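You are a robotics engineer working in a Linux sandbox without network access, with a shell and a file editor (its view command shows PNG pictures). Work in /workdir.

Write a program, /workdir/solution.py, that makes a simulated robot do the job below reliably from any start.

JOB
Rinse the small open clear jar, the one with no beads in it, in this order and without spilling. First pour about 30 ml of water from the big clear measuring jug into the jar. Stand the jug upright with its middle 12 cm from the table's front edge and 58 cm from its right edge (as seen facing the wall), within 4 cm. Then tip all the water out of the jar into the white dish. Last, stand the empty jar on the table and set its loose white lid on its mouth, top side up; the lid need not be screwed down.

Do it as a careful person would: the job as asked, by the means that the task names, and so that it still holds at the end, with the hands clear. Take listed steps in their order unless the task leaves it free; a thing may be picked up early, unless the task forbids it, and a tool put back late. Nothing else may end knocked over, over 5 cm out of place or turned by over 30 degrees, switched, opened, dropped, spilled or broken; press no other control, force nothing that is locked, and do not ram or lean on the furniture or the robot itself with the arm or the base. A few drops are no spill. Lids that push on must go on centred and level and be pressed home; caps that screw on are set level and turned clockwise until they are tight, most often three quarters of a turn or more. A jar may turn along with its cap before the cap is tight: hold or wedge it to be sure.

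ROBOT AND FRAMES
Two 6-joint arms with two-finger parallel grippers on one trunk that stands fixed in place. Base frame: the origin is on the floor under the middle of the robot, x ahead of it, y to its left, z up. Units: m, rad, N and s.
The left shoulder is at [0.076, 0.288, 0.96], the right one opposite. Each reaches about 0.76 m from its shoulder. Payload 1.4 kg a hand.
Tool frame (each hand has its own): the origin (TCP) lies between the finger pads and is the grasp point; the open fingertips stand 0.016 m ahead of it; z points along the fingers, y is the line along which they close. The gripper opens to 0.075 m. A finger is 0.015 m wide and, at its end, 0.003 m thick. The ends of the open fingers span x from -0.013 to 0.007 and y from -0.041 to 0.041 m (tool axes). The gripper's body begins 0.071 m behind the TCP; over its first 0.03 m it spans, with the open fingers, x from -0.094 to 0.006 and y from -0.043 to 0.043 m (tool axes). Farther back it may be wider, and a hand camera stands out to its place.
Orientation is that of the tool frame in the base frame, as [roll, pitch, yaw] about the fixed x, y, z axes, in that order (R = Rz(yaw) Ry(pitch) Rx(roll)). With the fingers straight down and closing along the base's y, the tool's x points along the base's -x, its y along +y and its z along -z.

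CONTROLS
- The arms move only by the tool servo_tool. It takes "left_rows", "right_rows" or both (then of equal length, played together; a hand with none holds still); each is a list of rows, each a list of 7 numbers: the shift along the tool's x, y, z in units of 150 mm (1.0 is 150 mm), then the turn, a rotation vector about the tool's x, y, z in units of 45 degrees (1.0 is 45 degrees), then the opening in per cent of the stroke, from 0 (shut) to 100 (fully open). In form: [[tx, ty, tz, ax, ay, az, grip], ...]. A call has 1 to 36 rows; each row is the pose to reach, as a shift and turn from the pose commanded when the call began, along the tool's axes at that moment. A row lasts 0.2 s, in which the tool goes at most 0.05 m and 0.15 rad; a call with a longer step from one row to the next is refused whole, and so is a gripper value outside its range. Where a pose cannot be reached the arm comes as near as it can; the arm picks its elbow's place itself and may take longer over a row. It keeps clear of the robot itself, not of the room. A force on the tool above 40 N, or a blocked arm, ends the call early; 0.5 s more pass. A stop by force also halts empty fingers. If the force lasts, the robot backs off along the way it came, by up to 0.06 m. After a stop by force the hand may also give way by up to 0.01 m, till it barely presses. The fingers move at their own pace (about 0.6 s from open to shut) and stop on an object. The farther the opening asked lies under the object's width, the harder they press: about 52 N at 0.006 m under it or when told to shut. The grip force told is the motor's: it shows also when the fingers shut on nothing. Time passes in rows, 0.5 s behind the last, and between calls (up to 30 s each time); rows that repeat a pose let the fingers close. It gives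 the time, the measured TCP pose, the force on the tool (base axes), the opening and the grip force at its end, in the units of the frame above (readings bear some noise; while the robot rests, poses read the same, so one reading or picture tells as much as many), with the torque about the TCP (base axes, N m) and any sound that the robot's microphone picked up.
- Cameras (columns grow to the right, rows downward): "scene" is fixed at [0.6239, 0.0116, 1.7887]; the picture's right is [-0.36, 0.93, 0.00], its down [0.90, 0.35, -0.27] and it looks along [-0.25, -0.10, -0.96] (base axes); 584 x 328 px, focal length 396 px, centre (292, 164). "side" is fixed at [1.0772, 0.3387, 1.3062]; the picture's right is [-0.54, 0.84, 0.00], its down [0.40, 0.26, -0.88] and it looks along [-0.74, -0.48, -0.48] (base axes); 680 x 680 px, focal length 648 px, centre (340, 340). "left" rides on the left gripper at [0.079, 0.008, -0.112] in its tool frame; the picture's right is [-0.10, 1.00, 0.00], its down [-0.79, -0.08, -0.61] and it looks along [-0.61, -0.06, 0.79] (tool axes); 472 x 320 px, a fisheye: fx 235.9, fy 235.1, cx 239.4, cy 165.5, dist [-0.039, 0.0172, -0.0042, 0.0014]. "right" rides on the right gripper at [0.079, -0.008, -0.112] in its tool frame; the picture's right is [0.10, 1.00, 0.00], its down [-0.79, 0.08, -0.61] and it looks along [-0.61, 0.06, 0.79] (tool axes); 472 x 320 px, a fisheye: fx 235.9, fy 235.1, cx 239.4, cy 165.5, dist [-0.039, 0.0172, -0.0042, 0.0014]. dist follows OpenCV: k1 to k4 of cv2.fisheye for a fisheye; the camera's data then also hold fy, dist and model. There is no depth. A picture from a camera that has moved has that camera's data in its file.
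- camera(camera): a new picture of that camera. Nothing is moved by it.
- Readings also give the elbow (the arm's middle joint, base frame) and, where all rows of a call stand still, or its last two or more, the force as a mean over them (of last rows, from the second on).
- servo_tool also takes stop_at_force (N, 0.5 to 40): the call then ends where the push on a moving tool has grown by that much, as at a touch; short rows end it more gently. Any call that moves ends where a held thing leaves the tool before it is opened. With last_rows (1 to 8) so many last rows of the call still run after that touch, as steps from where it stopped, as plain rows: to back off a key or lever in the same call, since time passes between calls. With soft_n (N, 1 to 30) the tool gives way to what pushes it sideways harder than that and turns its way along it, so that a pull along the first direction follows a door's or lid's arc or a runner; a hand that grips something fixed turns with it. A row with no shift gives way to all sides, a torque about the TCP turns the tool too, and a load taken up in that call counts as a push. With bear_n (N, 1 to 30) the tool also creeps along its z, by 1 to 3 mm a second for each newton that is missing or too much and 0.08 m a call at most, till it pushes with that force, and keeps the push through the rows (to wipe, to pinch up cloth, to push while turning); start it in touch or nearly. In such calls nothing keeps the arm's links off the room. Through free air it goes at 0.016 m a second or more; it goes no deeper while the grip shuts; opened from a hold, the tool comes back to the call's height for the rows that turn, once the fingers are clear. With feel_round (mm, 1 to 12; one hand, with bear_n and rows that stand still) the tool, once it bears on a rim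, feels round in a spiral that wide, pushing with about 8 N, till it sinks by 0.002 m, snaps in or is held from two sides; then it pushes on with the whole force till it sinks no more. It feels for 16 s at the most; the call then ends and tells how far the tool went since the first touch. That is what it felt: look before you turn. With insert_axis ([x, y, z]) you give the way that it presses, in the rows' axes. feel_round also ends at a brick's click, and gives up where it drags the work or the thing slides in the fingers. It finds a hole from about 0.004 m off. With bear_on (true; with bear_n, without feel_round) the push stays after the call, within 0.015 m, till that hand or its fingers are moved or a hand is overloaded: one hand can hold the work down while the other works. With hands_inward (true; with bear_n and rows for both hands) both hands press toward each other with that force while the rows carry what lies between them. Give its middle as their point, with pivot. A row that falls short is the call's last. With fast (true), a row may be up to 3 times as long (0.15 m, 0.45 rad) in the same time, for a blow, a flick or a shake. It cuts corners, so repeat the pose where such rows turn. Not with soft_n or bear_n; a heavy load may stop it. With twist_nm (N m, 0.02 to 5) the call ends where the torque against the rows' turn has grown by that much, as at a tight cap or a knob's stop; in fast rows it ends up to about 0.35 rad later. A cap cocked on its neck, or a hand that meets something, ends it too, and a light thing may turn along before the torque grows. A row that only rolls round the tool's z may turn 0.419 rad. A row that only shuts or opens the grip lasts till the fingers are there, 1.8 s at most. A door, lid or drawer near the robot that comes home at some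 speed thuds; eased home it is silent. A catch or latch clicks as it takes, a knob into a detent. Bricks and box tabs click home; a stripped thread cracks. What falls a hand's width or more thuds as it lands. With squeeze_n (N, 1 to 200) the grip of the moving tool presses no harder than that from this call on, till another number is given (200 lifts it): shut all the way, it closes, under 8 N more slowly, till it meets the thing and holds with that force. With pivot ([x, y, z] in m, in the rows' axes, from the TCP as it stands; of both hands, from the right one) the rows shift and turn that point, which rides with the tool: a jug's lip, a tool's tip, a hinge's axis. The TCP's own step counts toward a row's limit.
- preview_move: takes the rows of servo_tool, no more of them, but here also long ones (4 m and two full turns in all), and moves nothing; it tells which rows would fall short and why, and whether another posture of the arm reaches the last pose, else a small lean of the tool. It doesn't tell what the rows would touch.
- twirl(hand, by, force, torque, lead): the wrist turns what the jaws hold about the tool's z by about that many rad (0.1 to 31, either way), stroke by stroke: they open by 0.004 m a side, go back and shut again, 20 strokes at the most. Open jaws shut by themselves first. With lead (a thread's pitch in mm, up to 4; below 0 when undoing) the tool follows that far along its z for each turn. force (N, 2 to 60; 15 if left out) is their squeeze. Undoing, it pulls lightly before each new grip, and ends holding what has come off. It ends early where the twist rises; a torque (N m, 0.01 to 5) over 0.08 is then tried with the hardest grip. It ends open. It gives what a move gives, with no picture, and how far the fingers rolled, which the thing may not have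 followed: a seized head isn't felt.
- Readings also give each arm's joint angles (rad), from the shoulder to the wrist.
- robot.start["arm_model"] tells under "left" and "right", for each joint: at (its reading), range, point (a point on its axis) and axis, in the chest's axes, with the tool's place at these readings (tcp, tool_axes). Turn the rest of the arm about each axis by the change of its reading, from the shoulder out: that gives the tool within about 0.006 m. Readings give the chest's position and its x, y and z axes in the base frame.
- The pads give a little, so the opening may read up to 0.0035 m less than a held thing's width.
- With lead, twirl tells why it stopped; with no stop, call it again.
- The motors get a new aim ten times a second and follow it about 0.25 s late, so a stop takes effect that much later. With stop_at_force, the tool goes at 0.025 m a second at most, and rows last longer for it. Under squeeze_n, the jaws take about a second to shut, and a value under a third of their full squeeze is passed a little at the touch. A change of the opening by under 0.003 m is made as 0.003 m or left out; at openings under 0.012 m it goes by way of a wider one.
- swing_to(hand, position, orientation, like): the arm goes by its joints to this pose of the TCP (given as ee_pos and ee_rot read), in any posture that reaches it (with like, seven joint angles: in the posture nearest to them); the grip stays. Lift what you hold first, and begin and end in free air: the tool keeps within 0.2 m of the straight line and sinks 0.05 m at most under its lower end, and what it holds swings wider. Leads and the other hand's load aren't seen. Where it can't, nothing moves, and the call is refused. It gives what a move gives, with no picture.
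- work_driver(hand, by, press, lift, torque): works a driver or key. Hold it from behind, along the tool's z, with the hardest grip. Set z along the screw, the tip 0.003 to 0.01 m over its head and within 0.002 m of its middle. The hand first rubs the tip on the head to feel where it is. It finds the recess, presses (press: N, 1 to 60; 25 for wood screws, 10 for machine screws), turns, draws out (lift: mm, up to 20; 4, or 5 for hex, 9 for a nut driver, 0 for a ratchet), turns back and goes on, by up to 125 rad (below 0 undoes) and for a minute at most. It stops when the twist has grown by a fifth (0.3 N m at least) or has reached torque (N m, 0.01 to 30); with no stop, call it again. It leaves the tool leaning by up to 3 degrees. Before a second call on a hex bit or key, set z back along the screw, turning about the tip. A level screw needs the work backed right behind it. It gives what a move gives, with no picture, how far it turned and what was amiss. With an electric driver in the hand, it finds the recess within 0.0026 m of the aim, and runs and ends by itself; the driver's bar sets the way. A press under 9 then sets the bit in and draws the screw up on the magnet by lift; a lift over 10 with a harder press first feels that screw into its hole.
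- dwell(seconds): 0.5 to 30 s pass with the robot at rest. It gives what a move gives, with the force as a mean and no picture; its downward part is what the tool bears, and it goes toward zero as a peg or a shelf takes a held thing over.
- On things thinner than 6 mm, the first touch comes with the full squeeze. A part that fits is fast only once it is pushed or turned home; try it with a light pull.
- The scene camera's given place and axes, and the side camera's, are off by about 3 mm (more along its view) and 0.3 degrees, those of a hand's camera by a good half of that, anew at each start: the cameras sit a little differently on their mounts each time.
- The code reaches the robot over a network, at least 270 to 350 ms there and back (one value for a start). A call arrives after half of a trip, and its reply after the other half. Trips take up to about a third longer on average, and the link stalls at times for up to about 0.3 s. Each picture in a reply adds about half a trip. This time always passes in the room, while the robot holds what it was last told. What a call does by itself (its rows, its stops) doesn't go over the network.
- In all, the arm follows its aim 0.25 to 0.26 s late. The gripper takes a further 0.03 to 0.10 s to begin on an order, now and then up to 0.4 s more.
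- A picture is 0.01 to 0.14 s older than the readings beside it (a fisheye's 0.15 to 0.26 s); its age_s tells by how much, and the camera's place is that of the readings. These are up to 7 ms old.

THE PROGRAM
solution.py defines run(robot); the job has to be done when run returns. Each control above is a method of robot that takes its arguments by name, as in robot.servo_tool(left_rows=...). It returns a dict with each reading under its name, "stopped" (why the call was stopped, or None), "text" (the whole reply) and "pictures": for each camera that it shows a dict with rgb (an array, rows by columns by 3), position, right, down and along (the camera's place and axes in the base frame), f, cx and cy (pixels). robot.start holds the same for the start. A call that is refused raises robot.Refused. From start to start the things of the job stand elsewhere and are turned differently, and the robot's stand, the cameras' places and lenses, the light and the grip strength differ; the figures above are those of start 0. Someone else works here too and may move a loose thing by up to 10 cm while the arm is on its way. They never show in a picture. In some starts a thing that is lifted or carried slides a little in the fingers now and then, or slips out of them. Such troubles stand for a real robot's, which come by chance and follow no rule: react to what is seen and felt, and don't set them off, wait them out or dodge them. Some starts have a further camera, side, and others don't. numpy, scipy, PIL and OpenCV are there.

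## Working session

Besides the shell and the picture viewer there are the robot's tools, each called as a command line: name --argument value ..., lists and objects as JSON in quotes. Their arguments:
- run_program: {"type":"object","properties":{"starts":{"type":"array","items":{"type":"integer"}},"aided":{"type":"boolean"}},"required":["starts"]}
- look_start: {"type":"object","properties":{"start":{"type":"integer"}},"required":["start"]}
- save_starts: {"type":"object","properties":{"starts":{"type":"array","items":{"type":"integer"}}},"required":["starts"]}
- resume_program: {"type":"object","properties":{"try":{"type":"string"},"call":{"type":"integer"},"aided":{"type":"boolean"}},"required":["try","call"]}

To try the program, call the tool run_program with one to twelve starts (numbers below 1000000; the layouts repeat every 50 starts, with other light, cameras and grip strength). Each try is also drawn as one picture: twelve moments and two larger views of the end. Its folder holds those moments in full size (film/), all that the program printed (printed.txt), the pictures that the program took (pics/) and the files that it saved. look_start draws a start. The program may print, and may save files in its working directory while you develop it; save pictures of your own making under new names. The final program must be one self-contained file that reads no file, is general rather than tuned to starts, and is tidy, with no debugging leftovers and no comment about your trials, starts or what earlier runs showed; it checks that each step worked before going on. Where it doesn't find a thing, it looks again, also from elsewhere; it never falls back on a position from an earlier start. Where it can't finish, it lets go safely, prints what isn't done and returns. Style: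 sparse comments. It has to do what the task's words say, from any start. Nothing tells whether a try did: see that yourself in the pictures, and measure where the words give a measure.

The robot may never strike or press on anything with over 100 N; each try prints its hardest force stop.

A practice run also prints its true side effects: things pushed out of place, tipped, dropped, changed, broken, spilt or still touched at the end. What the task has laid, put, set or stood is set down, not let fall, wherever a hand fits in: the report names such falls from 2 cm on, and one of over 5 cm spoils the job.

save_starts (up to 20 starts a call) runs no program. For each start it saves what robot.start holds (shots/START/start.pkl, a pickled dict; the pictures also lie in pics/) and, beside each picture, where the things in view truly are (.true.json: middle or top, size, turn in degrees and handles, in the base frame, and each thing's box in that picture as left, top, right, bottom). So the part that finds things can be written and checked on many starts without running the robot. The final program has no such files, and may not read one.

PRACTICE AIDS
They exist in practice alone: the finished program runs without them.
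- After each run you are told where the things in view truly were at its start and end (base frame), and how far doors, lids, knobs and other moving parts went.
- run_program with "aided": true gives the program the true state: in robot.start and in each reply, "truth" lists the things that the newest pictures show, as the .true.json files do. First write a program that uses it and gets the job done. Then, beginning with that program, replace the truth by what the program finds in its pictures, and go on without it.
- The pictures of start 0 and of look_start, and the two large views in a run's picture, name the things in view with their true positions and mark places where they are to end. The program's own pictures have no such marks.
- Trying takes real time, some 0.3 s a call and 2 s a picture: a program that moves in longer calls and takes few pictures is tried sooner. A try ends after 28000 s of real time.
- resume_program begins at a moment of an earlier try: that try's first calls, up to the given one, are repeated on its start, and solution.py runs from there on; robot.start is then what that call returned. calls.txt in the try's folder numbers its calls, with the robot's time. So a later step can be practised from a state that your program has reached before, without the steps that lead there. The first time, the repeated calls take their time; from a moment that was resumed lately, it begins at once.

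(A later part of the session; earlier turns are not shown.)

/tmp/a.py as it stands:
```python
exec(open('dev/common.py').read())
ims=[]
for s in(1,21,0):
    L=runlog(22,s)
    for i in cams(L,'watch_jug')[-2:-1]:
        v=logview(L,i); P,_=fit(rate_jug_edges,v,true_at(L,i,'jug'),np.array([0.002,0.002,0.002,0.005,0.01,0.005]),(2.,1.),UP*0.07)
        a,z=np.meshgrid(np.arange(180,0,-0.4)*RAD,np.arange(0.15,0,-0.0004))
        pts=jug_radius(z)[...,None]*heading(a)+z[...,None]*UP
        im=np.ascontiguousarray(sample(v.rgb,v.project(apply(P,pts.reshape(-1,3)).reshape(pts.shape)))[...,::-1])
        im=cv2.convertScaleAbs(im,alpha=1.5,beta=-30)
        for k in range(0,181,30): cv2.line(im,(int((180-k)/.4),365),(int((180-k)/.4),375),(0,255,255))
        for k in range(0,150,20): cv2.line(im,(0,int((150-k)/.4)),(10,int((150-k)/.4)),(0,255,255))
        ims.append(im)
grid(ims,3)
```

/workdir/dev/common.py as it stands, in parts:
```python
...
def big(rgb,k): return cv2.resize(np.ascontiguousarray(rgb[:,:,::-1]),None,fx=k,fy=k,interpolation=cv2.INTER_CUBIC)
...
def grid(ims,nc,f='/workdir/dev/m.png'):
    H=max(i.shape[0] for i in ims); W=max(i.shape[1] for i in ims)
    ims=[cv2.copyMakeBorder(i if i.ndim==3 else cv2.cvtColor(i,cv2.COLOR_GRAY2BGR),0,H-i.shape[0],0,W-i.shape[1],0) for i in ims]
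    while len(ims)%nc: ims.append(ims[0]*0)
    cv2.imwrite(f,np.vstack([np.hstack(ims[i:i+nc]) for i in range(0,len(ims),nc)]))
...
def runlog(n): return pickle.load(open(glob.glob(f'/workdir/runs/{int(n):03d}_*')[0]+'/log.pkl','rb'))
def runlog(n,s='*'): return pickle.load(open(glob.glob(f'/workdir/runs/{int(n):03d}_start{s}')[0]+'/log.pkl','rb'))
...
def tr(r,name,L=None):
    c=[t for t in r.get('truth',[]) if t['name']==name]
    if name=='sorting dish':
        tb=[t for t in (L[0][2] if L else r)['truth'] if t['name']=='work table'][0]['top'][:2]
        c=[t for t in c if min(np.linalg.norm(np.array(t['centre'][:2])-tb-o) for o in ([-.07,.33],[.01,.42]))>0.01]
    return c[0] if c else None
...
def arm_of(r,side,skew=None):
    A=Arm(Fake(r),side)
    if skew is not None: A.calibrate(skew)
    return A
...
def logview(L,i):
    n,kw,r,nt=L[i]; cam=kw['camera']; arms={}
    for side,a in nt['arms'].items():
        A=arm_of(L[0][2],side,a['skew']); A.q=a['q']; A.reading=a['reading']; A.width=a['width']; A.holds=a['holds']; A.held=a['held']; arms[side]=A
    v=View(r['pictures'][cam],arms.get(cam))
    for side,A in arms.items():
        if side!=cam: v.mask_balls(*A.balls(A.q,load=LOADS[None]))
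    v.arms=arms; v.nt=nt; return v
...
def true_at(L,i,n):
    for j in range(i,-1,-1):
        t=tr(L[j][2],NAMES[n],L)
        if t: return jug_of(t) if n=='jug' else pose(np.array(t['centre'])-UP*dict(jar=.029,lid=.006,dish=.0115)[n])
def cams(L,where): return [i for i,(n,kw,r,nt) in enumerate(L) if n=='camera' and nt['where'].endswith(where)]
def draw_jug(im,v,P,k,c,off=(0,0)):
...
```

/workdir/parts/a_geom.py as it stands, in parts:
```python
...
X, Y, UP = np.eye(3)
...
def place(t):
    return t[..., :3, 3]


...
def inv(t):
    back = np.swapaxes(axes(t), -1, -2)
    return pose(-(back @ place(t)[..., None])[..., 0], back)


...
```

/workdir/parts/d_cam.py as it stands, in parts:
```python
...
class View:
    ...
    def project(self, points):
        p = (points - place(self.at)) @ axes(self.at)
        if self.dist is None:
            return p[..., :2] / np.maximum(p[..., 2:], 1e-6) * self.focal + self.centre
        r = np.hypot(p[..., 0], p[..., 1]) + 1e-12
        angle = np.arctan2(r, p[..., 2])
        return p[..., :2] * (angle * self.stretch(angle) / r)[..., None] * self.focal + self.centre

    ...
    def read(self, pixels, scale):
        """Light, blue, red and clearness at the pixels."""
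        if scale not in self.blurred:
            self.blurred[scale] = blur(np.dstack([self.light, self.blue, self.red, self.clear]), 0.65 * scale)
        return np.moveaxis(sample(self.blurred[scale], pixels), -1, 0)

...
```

View /workdir/dev/m.png

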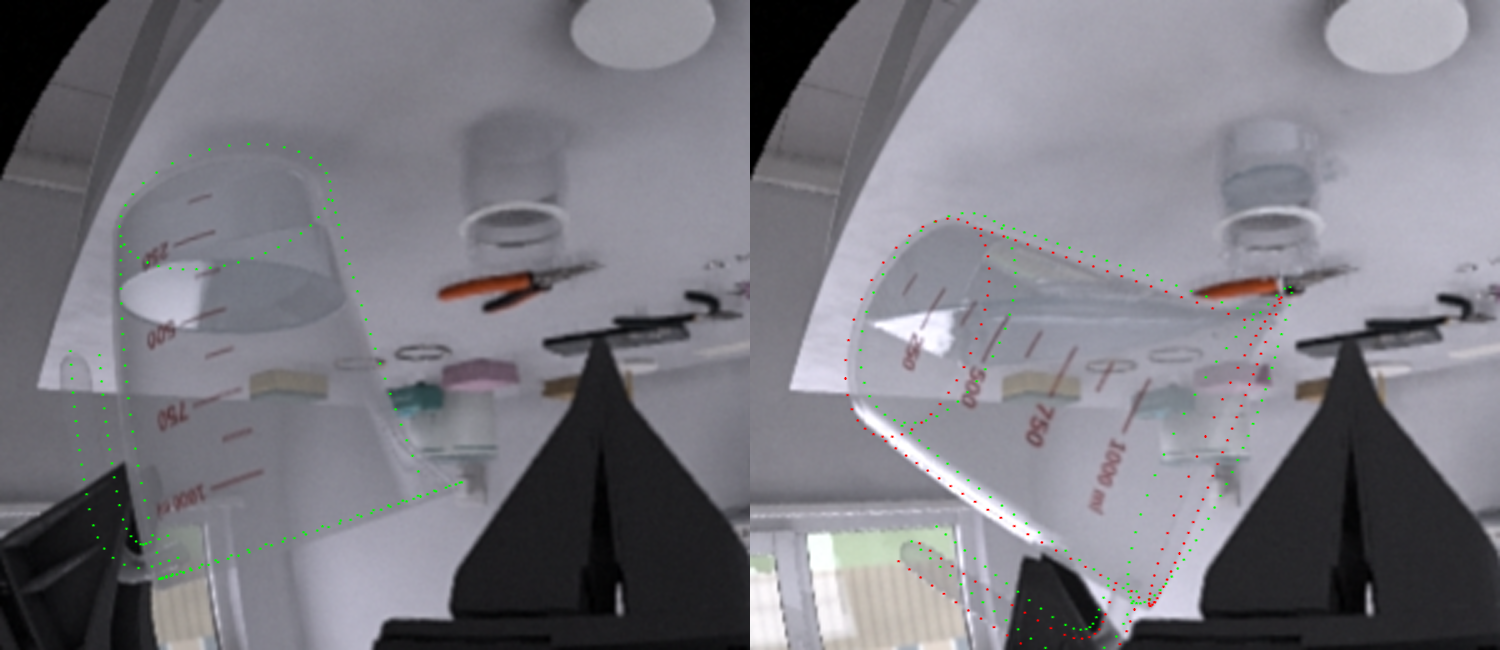

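```bash
cd /workdir && sed -i "s/nt\['where'\].endswith(where)\]/nt['where'].endswith(where+'\/see')]/" dev/common.py && python3 /tmp/a.py && cat > /tmp/b.py <<'EOF'
exec(open('dev/common.py').read())
L=runlog(22,0)
for i in (33,34,35,36,68,69,70):
    r=L[i][2]; J=true_at(L,i,'jug'); A=arm_of(r,'right',L[i][3]['arms']['right']['skew']); print(i,r['right_gripper_width'],r['right_finger_force'],r['stopped'],(place(inv(J)@A.tool)*1e3).round(),tr(r,'water jug')['tilt'],(place(J)*1e3).round(),[l for l in r['text'].split('\n') if 'heard' in l])
ims=[]
for i in (97,129,131,133,135,137,140):
    v=logview(L,i); u=v.project(place(v.nt['things']['jar'])+UP*0.03).astype(int); ims.append(cv2.convertScaleAbs(big(v.rgb[max(0,u[1]-42):u[1]+50,u[0]-33:u[0]+33],3),alpha=1.8,beta=-110))
grid(ims,7,'dev/m2.png')
EOF
python3 /tmp/b.py
```

```text
33 0.0079 52.0 None [-32. -43. 117.] 1 [ 564. -281.  761.] []
34 0.0079 52.1 None [-32. -44. 118.] 1 [ 563. -278.  762.] []
35 0.0039 51.8 None [-31. -48. 142.] 2 [ 569. -274.  764.] []
36 0.0039 51.9 None [-32. -47. 142.] 2 [ 568. -274.  763.] []
68 0.0604 0.1 None [-58.  42.  98.] 0 [ 573. -288.  760.] []
69 0.0 40.4 None [-68.  25.  96.] 0 [ 576. -281.  760.] []
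70 0.0595 0.0 None [-59.  42.  96.] 0 [ 574. -287.  760.] []
```

View /workdir/dev/m.png

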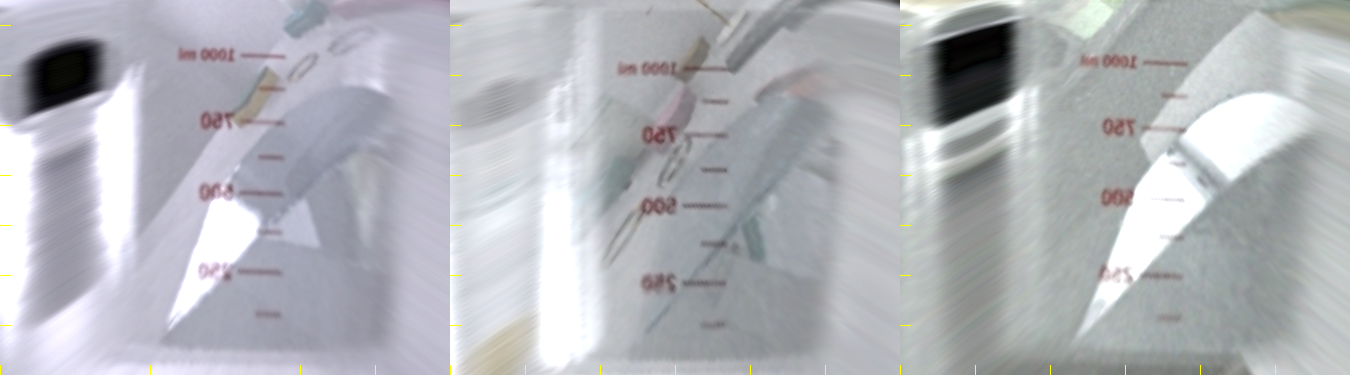

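View /workdir/dev/m2.png

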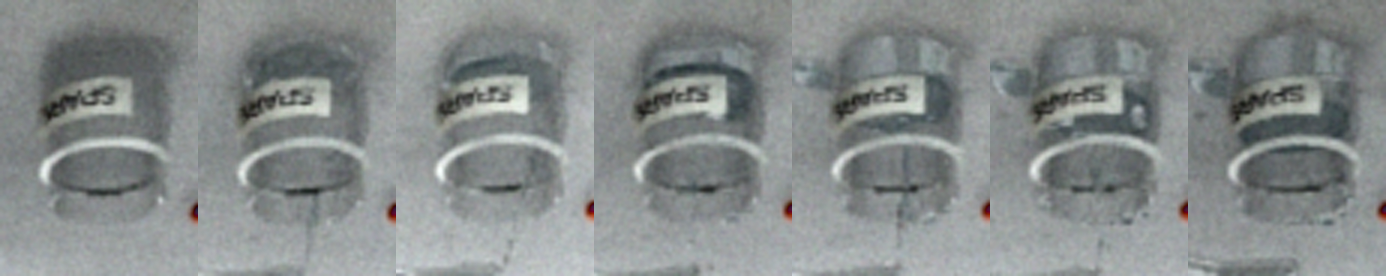

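```bash
cd /workdir; ls; ls parts dev runs | head -100; wc -l parts/*.py; cat dev/mk.sh
```

```text
dev
old
parts
pics
runs
shots
solution.py
start0
dev:
align.py
base0.py
cam.py
common.py
crop.py
data.py
dbg.py
dry.py
dryall.sh
dumpview.py
fake.py
hooks.py
kin.py
m.png
m1.png
m2.png
manh.py
mk.sh
mont.py
mp.py
p1.py
p2.py
p3.py
p4.py
p5.py
p6.py
p7.py
p8.py
p9.py
slip1.py
summ.py
t.py

parts:
a_geom.py
b_kin.py
c_arm.py
d_cam.py
e_see.py
f_plan.py
g_grip.py
h_job.py

runs:
004_start1
005_start1
006_start46
007_start23
008_start23
009_start44
010_start44
011_start21
011_start44
011_start7
012_start44
013_start44
014_start44
015_start0
015_start1
015_start10
015_start11
015_start12
015_start13
015_start2
015_start3
015_start4
015_start6
015_start8
015_start9
016_start0
016_start21
017_start0
018_start0
019_start0
020_start0
021_start0
022_start0
022_start1
022_start21
  108 parts/a_geom.py
   61 parts/b_kin.py
  144 parts/c_arm.py
  146 parts/d_cam.py
  206 parts/e_see.py
  133 parts/f_plan.py
   56 parts/g_grip.py
  497 parts/h_job.py
 1351 total
#!/bin/bash
cd /workdir
python3 - "$@" <<'P'
import glob,sys
src='\n\n\n'.join(open(f).read().strip('\n') for f in sorted(glob.glob('parts/*.py')))+'\n'
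for a in sys.argv[1:]: src+=open('dev/%s.py'%a).read()
compile(src,'s','exec'); open('solution.py','w').write(src); print(len(src.split('\n')),'lines')
P
```

```bash
cd /workdir; cat parts/a_geom.py parts/b_kin.py parts/c_arm.py parts/d_cam.py
```

```text
"""Rinse the spare jar: pour 30 ml into it, stand the jug, empty it into the dish, set its lid on."""
import cv2
import numpy as np
from scipy.spatial.transform import Rotation

RAD = np.pi / 180
X, Y, UP = np.eye(3)
TABLE_Z = 0.76


class Trouble(Exception):
    pass


# ---------------------------------------------------------------- geometry
# Poses are 4 x 4 arrays; most functions also take whole stacks of them.

def about(axis, angle):
    k = np.cross(np.eye(3), axis)
    angle = np.asarray(angle)[..., None, None]
    return np.eye(3) + np.sin(angle) * k + (1 - np.cos(angle)) * (k @ k)


def turn(v):
    v = np.asarray(v, float)
    return Rotation.from_rotvec(v.reshape(-1, 3)).as_matrix().reshape(v.shape[:-1] + (3, 3))


def turn_of(rot):
    return Rotation.from_matrix(rot.reshape(-1, 3, 3)).as_rotvec().reshape(rot.shape[:-1])


def vec(*parts):
    return np.stack(np.broadcast_arrays(*parts), -1).astype(float)


def norm(v):
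    return np.linalg.norm(v, axis=-1)


def unit(v):
    return v / (norm(v)[..., None] + 1e-12)


def pose(p=(0, 0, 0), rot=np.eye(3)):
    t = np.zeros(np.broadcast_shapes(np.shape(p)[:-1], rot.shape[:-2]) + (4, 4))
    t[..., :3, :3], t[..., :3, 3], t[..., 3, 3] = rot, p, 1
    return t


def place(t):
    return t[..., :3, 3]


def axes(t):
    return t[..., :3, :3]


def inv(t):
    back = np.swapaxes(axes(t), -1, -2)
    return pose(-(back @ place(t)[..., None])[..., 0], back)


def apply(t, points):
    points = np.asarray(points, float)
    if points.ndim == 1:
        return axes(t) @ points + place(t)
    return points @ np.swapaxes(axes(t), -1, -2) + (place(t)[..., None, :] if t.ndim > 2 else place(t))


def shifted(t, by):
    return pose(place(t) + by, axes(t))


def heading(a):
    return vec(np.cos(a), np.sin(a), 0)


def bearing(v):
    return np.arctan2(v[..., 1], v[..., 0])


def yaw_of(t):
    return bearing(t[..., :3, 0])


def wrap(a):
    return (a + np.pi) % (2 * np.pi) - np.pi


def apart(a, b):
    return norm(place(a)[..., :2] - place(b)[..., :2])


def standing(x, y, yaw=0.0):
    return pose(vec(x, y, TABLE_Z), about(UP, yaw))


def between(a, b, t, pivot=(0, 0, 0)):
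    t = np.asarray(t)[..., None]
    rot = axes(a) @ turn(t * turn_of(axes(a).T @ axes(b)))
    return pose((1 - t) * apply(a, pivot) + t * apply(b, pivot) - rot @ np.asarray(pivot, float), rot)


def combinations(*choices):
    return [c.ravel() for c in np.meshgrid(*choices, indexing="ij")]


# -------------------------------------------------------------- kinematics

DOWN = np.diag([-1.0, 1.0, -1.0])
BASES = {"left": np.array([0.06, 0.3, 0.96]), "right": np.array([0.06, -0.3, 0.96])}
SHOULDER_OUT, UPPER_ARM, FOREARM, WRIST = 0.02, 0.264, np.array([0.245, 0.0, 0.06]), 0.074
WRIST_TO_TCP = np.array([0.044, 0.0, 0.1663])
CAMERA_AT = np.array([0.079, 0.0, -0.112])
LOW = np.array([-2.5, -1.536, 0.5, -1.536, -1.536, -2.059])
HIGH = np.array([2.5, 2.059, 3.054, 1.536, 1.536, 2.059])
STROKE = 0.075

# Balls (x, y, z, radius) that cover a finger and the rest of the hand.
FINGER_BALLS = np.array([[-0.003, 0.001, 0.009, 0.009], [-0.003, 0.004, -0.02, 0.01], [-0.033, 0.004, -0.02, 0.01],
                         [-0.005, 0.01, -0.055, 0.013], [-0.042, 0.01, -0.055, 0.013], [-0.075, 0.01, -0.06, 0.013]])
HAND_BALLS = np.array([[x, y, -0.09, 0.022] for x in (-0.074, -0.014) for y in (-0.03, 0.03)]
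                      + [[-0.044, 0, -0.135, 0.033], [-0.044, 0, -0.175, 0.036], [0.04, 0, -0.125, 0.01], [0.086, 0, -0.12, 0.016]])


def aim(yaw, lean):
    """Fingers down, leaning by `lean` toward `yaw`, with the camera behind them."""
    return about(UP, yaw) @ about(Y, -np.asarray(lean)) @ DOWN


def hand_axes(q):
    link = about(UP, q[..., 0]) @ about(Y, q[..., 1:4].sum(-1) - np.pi)
    return link @ about(X, q[..., 4]) @ about(UP, q[..., 5]) @ DOWN


def chain(side, q):
    """The tool's pose, and a point and the axis of each joint."""
    plane = about(UP, q[..., 0])
    shoulder = BASES[side] + plane @ X * SHOULDER_OUT
    elbow = shoulder + plane @ about(Y, q[..., 1]) @ UP * UPPER_ARM
    pitch = elbow + plane @ about(Y, q[..., 1] + q[..., 2] - np.pi / 2) @ FOREARM
    link = plane @ about(Y, q[..., 1:4].sum(-1) - np.pi)
    wrist, rot = pitch - link @ UP * WRIST, hand_axes(q)
    points = np.stack([0 * wrist + BASES[side], shoulder, elbow, pitch, wrist, wrist], -2)
    pins = np.stack([plane @ UP, plane @ Y, plane @ Y, plane @ Y, link @ X, -rot @ UP], -2)
    return pose(wrist + rot @ WRIST_TO_TCP, rot), points, pins


def joints(side, tool):
    """Joint angles for a tool pose; beyond reach the elbow's angle falls under its limit."""
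    w = apply(tool, -WRIST_TO_TCP) - BASES[side]
    m = about(UP, -bearing(w)) @ axes(tool) @ DOWN
    pitch = np.arctan2(m[..., 0, 2], m[..., 2, 2])
    u = norm(w[..., :2]) + WRIST * np.sin(pitch) - SHOULDER_OUT
    v = w[..., 2] + WRIST * np.cos(pitch)
    fore = norm(FOREARM)
    cos = (u * u + v * v - UPPER_ARM ** 2 - fore ** 2) / (2 * UPPER_ARM * fore)
    bend = np.where(cos < 1, np.arccos(np.clip(cos, -1, 1)), 1 - cos)
    lift = np.arctan2(u, v) - np.arctan2(fore * np.sin(bend), UPPER_ARM + fore * np.cos(bend))
    elbow = bend + np.arctan2(FOREARM[2], FOREARM[0])
    return vec(bearing(w), lift, elbow, pitch + np.pi - lift - elbow,
               -np.arcsin(np.clip(m[..., 1, 2], -1, 1)), np.arctan2(m[..., 1, 0], m[..., 1, 1]))


def margin(q):
    return np.minimum(q - LOW, HIGH - q).min(-1)


# --------------------------------------------------------------------- arm

STIFFNESS = np.array([80.0, 80.0, 80.0, 16.0, 15.0, 15.0])
FRICTION = np.array([0.2, 0.5, 0.28, 0.26, 0.22, 0.25]) * RAD
PLAY = np.array([0.22, 0, 0, 0, 0, 0]) * RAD

# Balls that cover each thing, in its own frame.
AROUND = np.arange(8) * np.pi / 4
LOADS = {None: np.zeros((0, 4)),
         "jug": np.concatenate([vec(0.04 * np.cos(AROUND), 0.04 * np.sin(AROUND), 0.011, 0.012),
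                                vec(0.049 * np.cos(AROUND), 0.049 * np.sin(AROUND), 0.136, 0.01),
                                [[0, 0, 0.06, 0.054], [0, 0, 0.095, 0.056], [0.064, 0, 0.139, 0.008]]]),
         "jar": np.concatenate([vec(0.015 * np.cos(AROUND), 0.015 * np.sin(AROUND), 0.007, 0.008), [[0, 0, 0.035, 0.024]]]),
         "lid": vec(0.016 * np.cos(AROUND), 0.016 * np.sin(AROUND), 0.006, 0.007)}


def load_balls(name, held):
    return np.hstack([apply(held, LOADS[name][:, :3]), LOADS[name][:, 3:]])


def resampled(path, marks, at):
    return vec(*[np.interp(at, marks, angle) for angle in path.T])


class Arm:
    """Follows joint paths, leading the command by the joints' sag and friction."""

    def __init__(self, robot, side):
        self.robot, self.side = robot, side
        self.calibrate(np.zeros(6))
        self.q = None
        self.take(robot.start)
        self.command, self.goal = self.q.copy(), self.q.copy()
        self.bias, self.drag = np.zeros(6), np.zeros(6)
        self.opening = self.width
        self.holds, self.held, self.held_width, self.weight = None, np.eye(4), 0.0, 0.0

    def take(self, reply):
        rot = Rotation.from_euler("xyz", reply[self.side + "_ee_rot"]).as_matrix()
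        self.reading = pose(reply[self.side + "_ee_pos"], rot)
        q = joints(self.side, self.reading)
        self.q = q if self.q is None else np.clip(self.q, q - PLAY, q + PLAY)
        self.width = reply[self.side + "_gripper_width"]

    def calibrate(self, skew):
        """The wrist joints are skewed against their readings, which are right at the TCP for a hand that points down."""
        down = joints(self.side, pose(BASES[self.side] + 0.3 * X, DOWN))
        self.skew, self.offset = skew, place(chain(self.side, down)[0]) - place(chain(self.side, down + skew)[0])

    def pose_at(self, q):
        return shifted(chain(self.side, q + self.skew)[0], self.offset)

    def solve(self, tool):
        return joints(self.side, shifted(tool, -self.offset)) - self.skew

    @property
    def tool(self):
        return self.pose_at(self.q)

    @property
    def target(self):
        return self.pose_at(self.goal)

    @property
    def load(self):
        return load_balls(self.holds, self.held)

    def balls(self, q, opening=None, load=None):
        half = (self.width if opening is None else opening) / 2
        finger = FINGER_BALLS + [0, half, 0, 0]
        own = np.concatenate([finger, finger * [1, -1, 1, 1], HAND_BALLS, self.load if load is None else load])
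        _, points, pins = chain(self.side, q)
        elbow, pitch = points[..., 2, :], points[..., 3, :]
        links = [pitch + 0.06 * pins[..., 4, :]] + [pitch + share * (elbow - pitch) for share in (0, 0.25, 0.5, 0.75, 1)]
        centres = np.concatenate([apply(self.pose_at(q), own[:, :3]), np.stack(links, -2)], -2)
        return centres, np.r_[own[:, 3], [0.04] * len(links)]

    def sag(self, q):
        tool, points, pins = chain(self.side, q)
        torque = np.cross(apply(tool @ self.held, 0.045 * UP)[..., None, :] - points, UP)
        return (torque * pins).sum(-1) / STIFFNESS

    def send(self, commands, **options):
        steps = inv(chain(self.side, self.command)[0]) @ chain(self.side, np.array(commands))[0]
        grip = np.full((len(steps), 1), min(100.0, 100 * self.opening / STROKE))
        rows = np.hstack([place(steps) / 0.15, turn_of(axes(steps)) / (np.pi / 4), grip])
        reply = self.robot.servo_tool(**{self.side + "_rows": rows.tolist()}, **options)
        self.take(reply)
        self.command = commands[-1]
        fault = reply["stopped"] or ("out of reach" if "out of reach" in reply["text"] else None)
        if self.holds and self.width < 0.6 * self.held_width:
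            fault, self.holds, self.weight = "it lost the " + self.holds, None, 0.0
        if fault:
            self.goal, self.command = self.q.copy(), self.q + self.weight * self.sag(self.q)
            raise Trouble("the %s arm stopped: %s" % (self.side, fault))

    def follow(self, path, weights=None, learn=0.3, **options):
        weights = np.full(len(path), self.weight) if weights is None else weights
        previous, commands = self.goal, []
        for q, weight in zip(path, weights):
            moving = np.abs(q - previous) > 0.04 * RAD
            self.drag = np.where(moving, np.sign(q - previous), self.drag)
            previous = np.where(moving, q, previous)
            lead = weight * self.sag(q) + self.bias + self.drag * (FRICTION + PLAY)
            commands.append(np.clip(q + lead, LOW + 0.004, HIGH - 0.004))
        self.goal, self.weight = path[-1], weights[-1]
        self.send(commands, **options)
        self.bias = self.bias + learn * np.clip(self.goal - self.q, -2 * RAD, 2 * RAD)

    def run(self, path, speed, **options):
        """Goes along a joint path from the present goal, easing in and out."""
        path = resampled(np.concatenate([[self.goal], path]), np.arange(len(path) + 1), np.linspace(0, len(path), 300))
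        tools = self.pose_at(path)
        turns = norm(turn_of(axes(inv(tools[:-1]) @ tools[1:])))
        way = np.r_[0, np.cumsum(np.maximum(norm(np.diff(place(tools), axis=0)), 0.36 * turns) + 1e-7)]
        rows = int(1.5 * way[-1] / (0.2 * speed)) + 2
        calls = -(-rows // 36)
        t = np.linspace(0, 1, -(-rows // calls) + 1)[1:]
        for call in range(calls):
            at = (call + t * t * (3 - 2 * t)) / calls * way[-1]
            self.follow(resampled(path, way, at), **options)

    def line(self, start, end, pivot=(0, 0, 0)):
        return self.solve(between(start, end, np.linspace(0, 1, 16), pivot))

    def move(self, tool, speed=0.08, pivot=(0, 0, 0), **options):
        self.run(self.line(self.target, tool, pivot), speed, **options)

    def rise(self, height, speed=0.08, **options):
        self.move(shifted(self.target, UP * height), speed, **options)

    def bear(self, weight):
        """Takes a weight over from the table, or hands it back."""
        self.follow([self.goal] * 8, np.linspace(self.weight, weight, 9)[1:], learn=0)

    def weigh(self):
        sag = self.sag(self.q)
        self.weight += float(np.clip(sag @ (self.goal - self.q) / (sag @ sag), -2, 2))

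    def grip(self, opening, **options):
        self.opening = opening
        self.send([self.command], **options)


# ----------------------------------------------------------------- cameras

FAINT, SHARP = 0.008, 0.7


def blur(image, sigma):
    return cv2.GaussianBlur(image, (0, 0), sigma)


def sample(image, pixels):
    flat = np.clip(pixels.reshape(-1, 2), -1e4, 1e4).astype(np.float32)
    rows = np.resize(flat, (-(-len(flat) // 512), 512, 2))
    values = cv2.remap(image, rows, None, cv2.INTER_LINEAR, borderMode=cv2.BORDER_REPLICATE)
    return values.reshape((-1,) + image.shape[2:])[:len(flat)].reshape(pixels.shape[:-1] + image.shape[2:])


class View:
    """One picture with its camera model; `at` is the camera's pose."""

    def __init__(self, picture, arm=None):
        self.rgb = picture["rgb"]
        rot = np.array([picture["right"], picture["down"], picture["along"]], float).T
        self.at = pose(picture["position"], Rotation.from_matrix(rot).as_matrix())
        self.focal = np.array([picture["f"], picture.get("fy", picture["f"])])
        self.centre = np.array([picture["cx"], picture["cy"]])
        self.dist = picture.get("dist")
        red, green, blue = np.moveaxis(np.log(self.rgb.astype(np.float32) + 12), -1, 0)
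        self.light, self.blue, self.red = (red + green + blue) / 3, blue - red, red - (green + blue) / 2
        self.clear = np.pad(np.ones(np.array(red.shape) - 6, np.float32), 3)
        self.blurred = {}
        if arm:
            self.q, self.mount = arm.q, inv(arm.reading) @ self.at
            self.mask_hand(arm.reading, arm.width)
            self.at = arm.tool @ self.mount

    def mask_hand(self, tool, width):
        finger = np.array([[x, width / 2 + y, z] for x, z, thick in
                           ((0.008, 0.018, 0.005), (-0.012, 0.018, 0.005), (0.008, -0.03, 0.014), (0.008, -0.072, 0.028), (-0.09, -0.072, 0.028))
                           for y in (-0.002, thick)])
        body = vec(*combinations((0.01, -0.094), (-0.055, 0.055), (-0.066, -0.15)))
        for part in (finger, finger * [1, -1, 1], body):
            hull = cv2.convexHull(np.round(self.project(apply(tool, part))).astype(np.int32))
            cv2.fillConvexPoly(self.clear, hull, 0)
        rows, columns = np.indices(self.clear.shape)
        self.clear[norm(vec(columns, rows) - self.centre) > 1.06 * self.focal[0]] = 0

    def mask_balls(self, centres, radii):
        sizes = radii * self.focal[0] / norm(centres - place(self.at))
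        ahead = (centres - place(self.at)) @ self.at[:3, 2] > radii
        for pixel, size in zip(self.project(centres)[ahead].clip(-1e4, 1e4), sizes[ahead]):
            cv2.circle(self.clear, (int(pixel[0]), int(pixel[1])), int(size) + 2, 0, -1)

    def stretch(self, angle):
        a2, k = angle * angle, self.dist
        return 1 + a2 * (k[0] + a2 * (k[1] + a2 * (k[2] + a2 * k[3])))

    def project(self, points):
        p = (points - place(self.at)) @ axes(self.at)
        if self.dist is None:
            return p[..., :2] / np.maximum(p[..., 2:], 1e-6) * self.focal + self.centre
        r = np.hypot(p[..., 0], p[..., 1]) + 1e-12
        angle = np.arctan2(r, p[..., 2])
        return p[..., :2] * (angle * self.stretch(angle) / r)[..., None] * self.focal + self.centre

    def rays(self, pixels):
        """Directions in the camera's own axes."""
        m = (pixels - self.centre) / self.focal
        r = norm(m) + 1e-12
        angle = np.arctan(r) if self.dist is None else r
        for _ in range(0 if self.dist is None else 6):
            angle = r / self.stretch(angle)
        return np.concatenate([m * (np.sin(angle) / r)[..., None], np.cos(angle)[..., None]], -1)

    def read(self, pixels, scale):
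        """Light, blue, red and clearness at the pixels."""
        if scale not in self.blurred:
            self.blurred[scale] = blur(np.dstack([self.light, self.blue, self.red, self.clear]), 0.65 * scale)
        return np.moveaxis(sample(self.blurred[scale], pixels), -1, 0)

    def across(self, curves, scale):
        """Reads just inside, on and just outside curves that run anticlockwise."""
        pixels = self.project(curves).astype(np.float32)
        outward = unit(np.gradient(pixels, axis=-2))[..., ::-1] * np.float32([-1.6 * scale, 1.6 * scale])
        return [self.read(pixels + side * outward, scale) for side in (-1, 0, 1)]

    def follows(self, curves, scale):
        """How well edges of either sign, however faint, run along the curves; clutter gives about 0."""
        if -scale not in self.blurred:
            smooth = blur(self.light, 0.9)
            slope = (cv2.Scharr(smooth, -1, 1, 0) + 1j * cv2.Scharr(smooth, -1, 0, 1)) / 32
            field = slope ** 2 / (np.abs(slope) ** 2 + FAINT ** 2) * cv2.erode(self.clear, np.ones((7, 7)))
            field = np.dstack([field.real, field.imag]).astype(np.float32)
            self.blurred[-scale] = blur(field, 0.7 * scale) - SHARP * blur(field, 2 + 2 * scale)
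        pixels = self.project(curves)
        u, v = np.moveaxis(unit(np.gradient(pixels, axis=-2)), -1, 0)
        return (sample(self.blurred[-scale], pixels) * vec(v * v - u * u, -2 * u * v)).sum(-1)


def maximise(score, start, steps, rounds=12, tries=80):
    """A shrinking random search; `score` rates a stack of parameter sets."""
    random = np.random.default_rng(0)
    middle, spread = np.array(start, float), np.diag(np.array(steps, float))
    best, best_score = middle, -np.inf
    for _ in range(rounds):
        trials = middle + random.normal(size=(tries, len(middle))) @ spread
        trials[0] = best
        scores = score(trials)
        order = np.argsort(-scores)[:tries // 6]
        best, best_score = trials[order[0]], scores[order[0]]
        away = trials[order] - middle
        spread = np.linalg.cholesky(0.75 * away.T @ away / len(order) + 0.2 * spread.T @ spread + 1e-16 * np.eye(len(middle))).T
        middle = trials[order].mean(0)
    return best, best_score


def straight_edges(view):
    """Rays to straight edges and the normals of their planes, in the tool's axes."""
    smooth = blur(view.light, 1.0)
    gx, gy = cv2.Scharr(smooth, -1, 1, 0) / 32, cv2.Scharr(smooth, -1, 0, 1) / 32
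    a, b, power = (blur(m, 3.0) for m in (gx * gx - gy * gy, 2 * gx * gy, gx * gx + gy * gy))
    straight = np.hypot(a, b) / (power + 1e-9)
    found = (straight > 0.8) & (gx * gx + gy * gy > np.maximum(power, 0.007 ** 2))
    rows, columns = np.nonzero(found & (cv2.erode(view.clear, np.ones((11, 11))) > 0))
    pixels, angle = vec(columns, rows), np.arctan2(b, a)[rows, columns] / 2
    rays = view.rays(pixels)
    normals = unit(np.cross(rays, view.rays(pixels + vec(-np.sin(angle), np.cos(angle)))))
    return rays @ axes(view.mount).T, normals @ axes(view.mount).T, (straight[rows, columns] - 0.78) / 0.2


def wrist_skew(views):
    """The wrist offsets under which the room's edges run along the base's axes."""
    edges = [(view.q, *straight_edges(view)) for view in views]

    def agreement(trials, width):
        total = 0
        for q, rays, normals, weights in edges:
            rot = np.swapaxes(hand_axes(q + np.pad(trials, ((0, 0), (3, 0)))), -1, -2)
            miss = ((normals @ rot) ** 2 / np.maximum(1 - (rays @ rot) ** 2, 0.05)).min(-1)
            total = total + np.exp(-miss / (2 * width ** 2)) @ weights
        return total

    rough, _ = maximise(lambda t: agreement(t, 3 * RAD), np.zeros(3), [3 * RAD] * 3, 4, 60)
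    fine, _ = maximise(lambda t: agreement(t, 1.2 * RAD), rough, [0.8 * RAD] * 3, 7, 36)
    return np.r_[0, 0, 0, fine]
```

```bash
cd /workdir; cat parts/e_see.py
```

```text
# ------------------------------------------------------------------ things
# A thing's frame has its origin under its middle; the jug's x points to the spout.
# A rating tells how well a picture agrees with each trial place: about 0 for bare table.

JAR_RING, JAR_RING_Z, JAR_HEIGHT = 0.0212, 0.046, 0.058
JAR_BORE, JAR_FLOOR = 0.0205, 0.0025
JAR_LIP = np.array([0.0195, 0.0, JAR_HEIGHT])
LID_RADIUS, LID_HEIGHT, LID_SEAT = 0.0222, 0.012, 0.052
DISH_RADIUS, DISH_HEIGHT = 0.039, 0.023
JUG_HEIGHT, JUG_FLOOR, USUAL_LEVEL = 0.145, 0.003, 0.037
JUG_LIP = np.array([0.0715, 0.0, JUG_HEIGHT])
HANDLE_BEND = np.linspace(0, np.pi / 2, 7)
HANDLE = np.concatenate([vec(np.linspace(-0.06, -0.071, 3), 0, 0.1335),
                         vec(-0.075 - 0.0195 * np.sin(HANDLE_BEND), 0, 0.114 + 0.0195 * np.cos(HANDLE_BEND)),
                         np.linspace([-0.0945, 0, 0.107], [-0.09, 0, 0.035], 12)])

# A patch of each thing (radius, height), the radius of the table round it, and the patch's tint against that table.
PATCHES = {"jar": (0.012, 0.006, 0.042, (-0.14, 0.0, 0.0)), "lid": (0.012, 0.012, 0.033, (0.22, -0.01, 0.01)),
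           "dish": (0.022, 0.012, 0.053, (0.0, -0.055, 0.035)), "jug": (0.034, 0.035, 0.09, (-0.19, 0.045, -0.04))}
TINT_SPREAD = np.array([0.13, 0.03, 0.025])


def circle(radius, z, count=32):
    return np.asarray(radius)[..., None] * heading(np.arange(count) * 2 * np.pi / count) + np.asarray(z)[..., None] * UP


def spots(middle, reach, step):
    span = np.arange(-reach, reach + step / 2, step)
    offsets = vec(*combinations(span, span), 0)
    return middle + offsets[norm(offsets) <= reach + 1e-6]


def soft(value, half):
    return value / (np.abs(value) + half)


def seen_mean(values, clear):
    seen = clear > 0.9
    return (values * seen).sum(-1) / np.maximum(seen.sum(-1), 0.5 * seen.shape[-1])


def seen_median(readings):
    return np.ma.median(np.ma.array(readings[:3], mask=[readings[3] < 0.9] * 3), -1).filled(9.0)


def table_edge(views, start, along, outward):
    """How far `outward` from `start` the first long step in brightness lies."""
    steps, found = np.arange(0, 0.45, 0.002), []
    for view in views:
        inner, on, outer = view.across(start + steps[:, None, None] * outward + np.linspace(0, 1, 60)[:, None] * along, 1.6)
        strength = np.abs(seen_mean(soft(inner[0] - outer[0], 0.06), np.minimum(inner[3], outer[3])))
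        first = np.argmax(strength > 0.65)
        if first:
            found.append(steps[first + np.argmax(strength[first:first + 10])])
    return np.median(found) if found else None


def rate_jar(view, feet, scale):
    """The white ring under the neck is bright, but for its far side when that is seen from low down."""
    toward = place(view.at) - feet - UP * JAR_RING_Z
    angles = np.linspace(-np.pi, np.pi, 48, endpoint=False)
    near = ((120 * RAD - np.abs(angles)) / (15 * RAD)).clip(np.sign(unit(toward)[:, 2:] - 0.8), 1)
    ring = JAR_RING * heading(bearing(toward)[:, None] + angles) + UP * (JAR_RING_Z - 0.0005 * (1 - near[..., None]))
    inner, on, outer = view.across(feet[:, None] + ring, scale * max(1, round(0.27 / norm(toward).mean(), 1)))
    ridge = near * (on[0] - (inner[0] + outer[0]) / 2) - 0.35 * np.abs(near * (inner[0] - outer[0]))
    return seen_mean(soft(ridge, 0.04).clip(-0.3), on[3])


def rate_lid(view, feet, scale):
    inner, on, outer = view.across(feet[:, None] + circle(LID_RADIUS, LID_HEIGHT), scale)
    return seen_mean(soft(inner[0] - outer[0], 0.15), on[3])


def rate_dish(view, feet, scale):
    inner, on, outer = view.across(feet[:, None] + circle(DISH_RADIUS, DISH_HEIGHT), scale)
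    return seen_mean(soft((inner[0] + 2 * on[0]) / 3 - outer[0], 0.12), on[3])


def jug_radius(z):
    return 0.051 + 0.0075 * np.asarray(z) / JUG_HEIGHT


def jug_ring(z, angles):
    spout = 0.013 * np.exp(-(angles / 0.33) ** 2) * ((z - JUG_HEIGHT) / 0.025 + 1).clip(0) ** 2
    return (jug_radius(z) + spout)[..., None] * heading(angles) + z[..., None] * UP


def outline(line, eyes, half_axes):
    """Both outlines of a tube round `line`, seen from the eyes; its section is an ellipse."""
    sideways = unit(np.cross(np.gradient(line, axis=0), line - eyes[:, None]))
    reach = sideways * half_axes ** 2 / norm(sideways * half_axes)[..., None]
    return np.stack([line + reach, line - reach], 1)


def rate_jug_edges(view, poses, scale, handle=0.8):
    eyes = apply(inv(poses), place(view.at))
    heights = np.linspace(0.005, 0.135, 20)
    parts = ((1.0, jug_ring(np.array(JUG_HEIGHT), np.linspace(-np.pi, np.pi, 60))[None, None]),
             (0.7, circle(0.0505, 0.002, 40)[None, None]),
             (0.8, outline(heights[:, None] * UP, eyes, jug_radius(heights)[:, None])),
             (handle, outline(HANDLE, eyes, np.array([0.005, 0.0105, 0.005]))))
    return sum(weight * view.follows(apply(poses[:, None], part), scale).mean((1, 2)) for weight, part in parts if weight)


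def rate_water(view, feet, scale, level=np.array([USUAL_LEVEL])):
    inner, on, outer = view.across(feet[:, None] + circle(jug_radius(level[:, None]) - 0.002, level[:, None]), scale)
    teal = inner - outer
    return seen_mean(soft(teal[1] - teal[2] - 0.3 * teal[0], 0.04), on[3])


RATINGS = {"jar": rate_jar, "lid": rate_lid, "dish": rate_dish, "jug": rate_water}


def likeness(name, view, feet):
    radius, z, around, tint = PATCHES[name]
    patch, table = (seen_median(view.read(view.project(feet[:, None] + points), 1.5)) for points in
                    (circle(np.resize([radius, radius / 2], 18), z, 18), circle(np.resize([0, 0.008, 0.016], 30) + around, 0, 30)))
    unlike = norm(((patch - table).T - tint) / (TINT_SPREAD + [0, 0.3, 0.3] * np.abs(tint)))
    return 1 / (1 + 3 * (unlike - 0.8).clip(0) ** 2)


def refine(rate, view, start, scales, loose):
    """`loose` is how far the height may differ from that of the start."""
    best = start
    for scale in scales:
        best, score = maximise(lambda p: rate(view, p, scale) - 0.01 * ((p[:, 2] - start[2]) / loose) ** 2,
                               best, np.array([0.002, 0.002, min(0.002, loose)]) * scale, 10, 60)
    return best, score


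def locate(name, view, feet):
    """The likeliest of the trial places on the table, refined, with its rating."""
    rate, (scales, loose) = RATINGS[name], ((1.0,), 0.001) if view.dist is None else ((2.0, 1.0), 0.004)
    scores = rate(view, feet, scales[0])
    top = np.argsort(-scores)[:2000]
    feet, scores, found = feet[top], scores[top] * likeness(name, view, feet[top]), []
    for _ in range(6):
        start = feet[np.argmax(scores)]
        scores[norm(feet - start) < 0.012] = -1
        best, score = refine(rate, view, start, scales, loose)
        found.append((best, score * likeness(name, view, best[None])[0]))
    return max(found, key=lambda pair: pair[1])


def fit(rate, view, start, spread, scales, pivot=np.zeros(3)):
    """The pose near `start` that rates best; `spread` is its likely shift and turn, in its own axes."""
    def trial(x):
        x = x * spread
        return start @ pose(pivot + x[..., :3], turn(x[..., 3:])) @ pose(-pivot)

    best = np.zeros(6)
    for scale in scales:
        best, score = maximise(lambda x: rate(view, trial(x), scale) - 0.015 * (x * x).sum(-1), best, [0.33 * scale] * 6, 14, 90)
    return trial(best), score


def rate_lid_edges(view, poses, scale):
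    near = bearing(apply(inv(poses[0]), place(view.at))) + np.linspace(-1.3, 1.3, 16)
    top, skirt = circle(LID_RADIUS, LID_HEIGHT, 48), LID_RADIUS * heading(near)
    return view.follows(apply(poses, top), scale).mean(-1) + 0.4 * view.follows(apply(poses, skirt), scale).mean(-1)


def measure_jug(views, feet, likely_yaw=None):
    """The standing jug's pose and its water level; hand cameras count most."""
    def rate(view, x, scale, handle):
        edges = rate_jug_edges(view, pose(x[:, :3], about(UP, x[:, 4])), scale, handle)
        return edges + 0.7 * rate_water(view, x[:, :3], scale, x[:, 3]) - 0.02 * ((x[:, 2] - TABLE_Z) / 0.005) ** 2

    yaws = np.arange(-180, 180, 3) * RAD
    votes, fits = 0 if likely_yaw is None else 0.3 * np.cos(yaws - likely_yaw), []
    for view, foot in zip(views, feet):
        best = np.r_[foot, USUAL_LEVEL, 0]
        for scale in (2.0, 1.0):
            best, _ = maximise(lambda x: rate(view, x, scale, 0), best, np.array([0.002, 0.002, 0.001, 0.003, 0]) * scale, 10, 60)
        votes = votes + rate_jug_edges(view, pose(best[:3], about(UP, yaws)), 1.5)
        fits.append(best[:4])
    fits = [maximise(lambda x: rate(view, x, 1.0, 0.8), np.r_[start, yaws[np.argmax(votes)]], [0.0015, 0.0015, 0.001, 0.002, 0.04])[0]
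            for view, start in zip(views, fits)]
    best = np.average(fits, 0, [0.01 if view.dist is None else 1 for view in views])
    return pose(best[:3], about(UP, best[4])), best[3]


def brimming_tilt(level):
    """The tilt at which a jug that is filled so far begins to pour."""
    span = np.arange(-0.06, 0.06, 0.003)
    cells = vec(*combinations(span, span, np.arange(JUG_FLOOR, JUG_HEIGHT, 0.001)))
    cells = cells[norm(cells[:, :2]) < jug_radius(cells[:, 2]) - 0.002]
    to_brim = JUG_LIP - 0.006 * X - cells
    return np.quantile(np.arctan2(to_brim[:, 2], to_brim[:, 0]), (cells[:, 2] > level).mean())


def water_in_jar(view, foot, dry=None):
    """Millilitres in the jar, from the height of its teal surface; `dry` is the same view without water."""
    teal = blur(view.blue - view.red - (0 if dry is None else dry.blue - dry.red), 1.0)
    teal -= np.median(sample(teal, view.project(foot + circle(0.045, 0.0))))
    depths = np.arange(0, 0.04, 0.00025)
    pixels = view.project(spots(foot + UP * JAR_FLOOR, JAR_BORE, 0.002) + depths[:, None, None] * UP)
    ring = foot + JAR_RING * heading(bearing(place(view.at) - foot) + np.linspace(-1.7, 1.7, 60)) + UP * JAR_RING_Z
    free = np.ones_like(teal)
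    cv2.polylines(free, [np.round(view.project(ring)).astype(np.int32)], False, 0, 6)
    values, free = sample(teal, pixels), sample(free, pixels)
    strongest = np.percentile(values, 95)
    if strongest < 0.028:
        return 0.0
    covered = seen_mean((2.5 * values / strongest - 0.75).clip(0, 1), free)
    return 1e6 * np.pi * JAR_BORE ** 2 * depths[np.argmax(covered - 2 * depths)]
```

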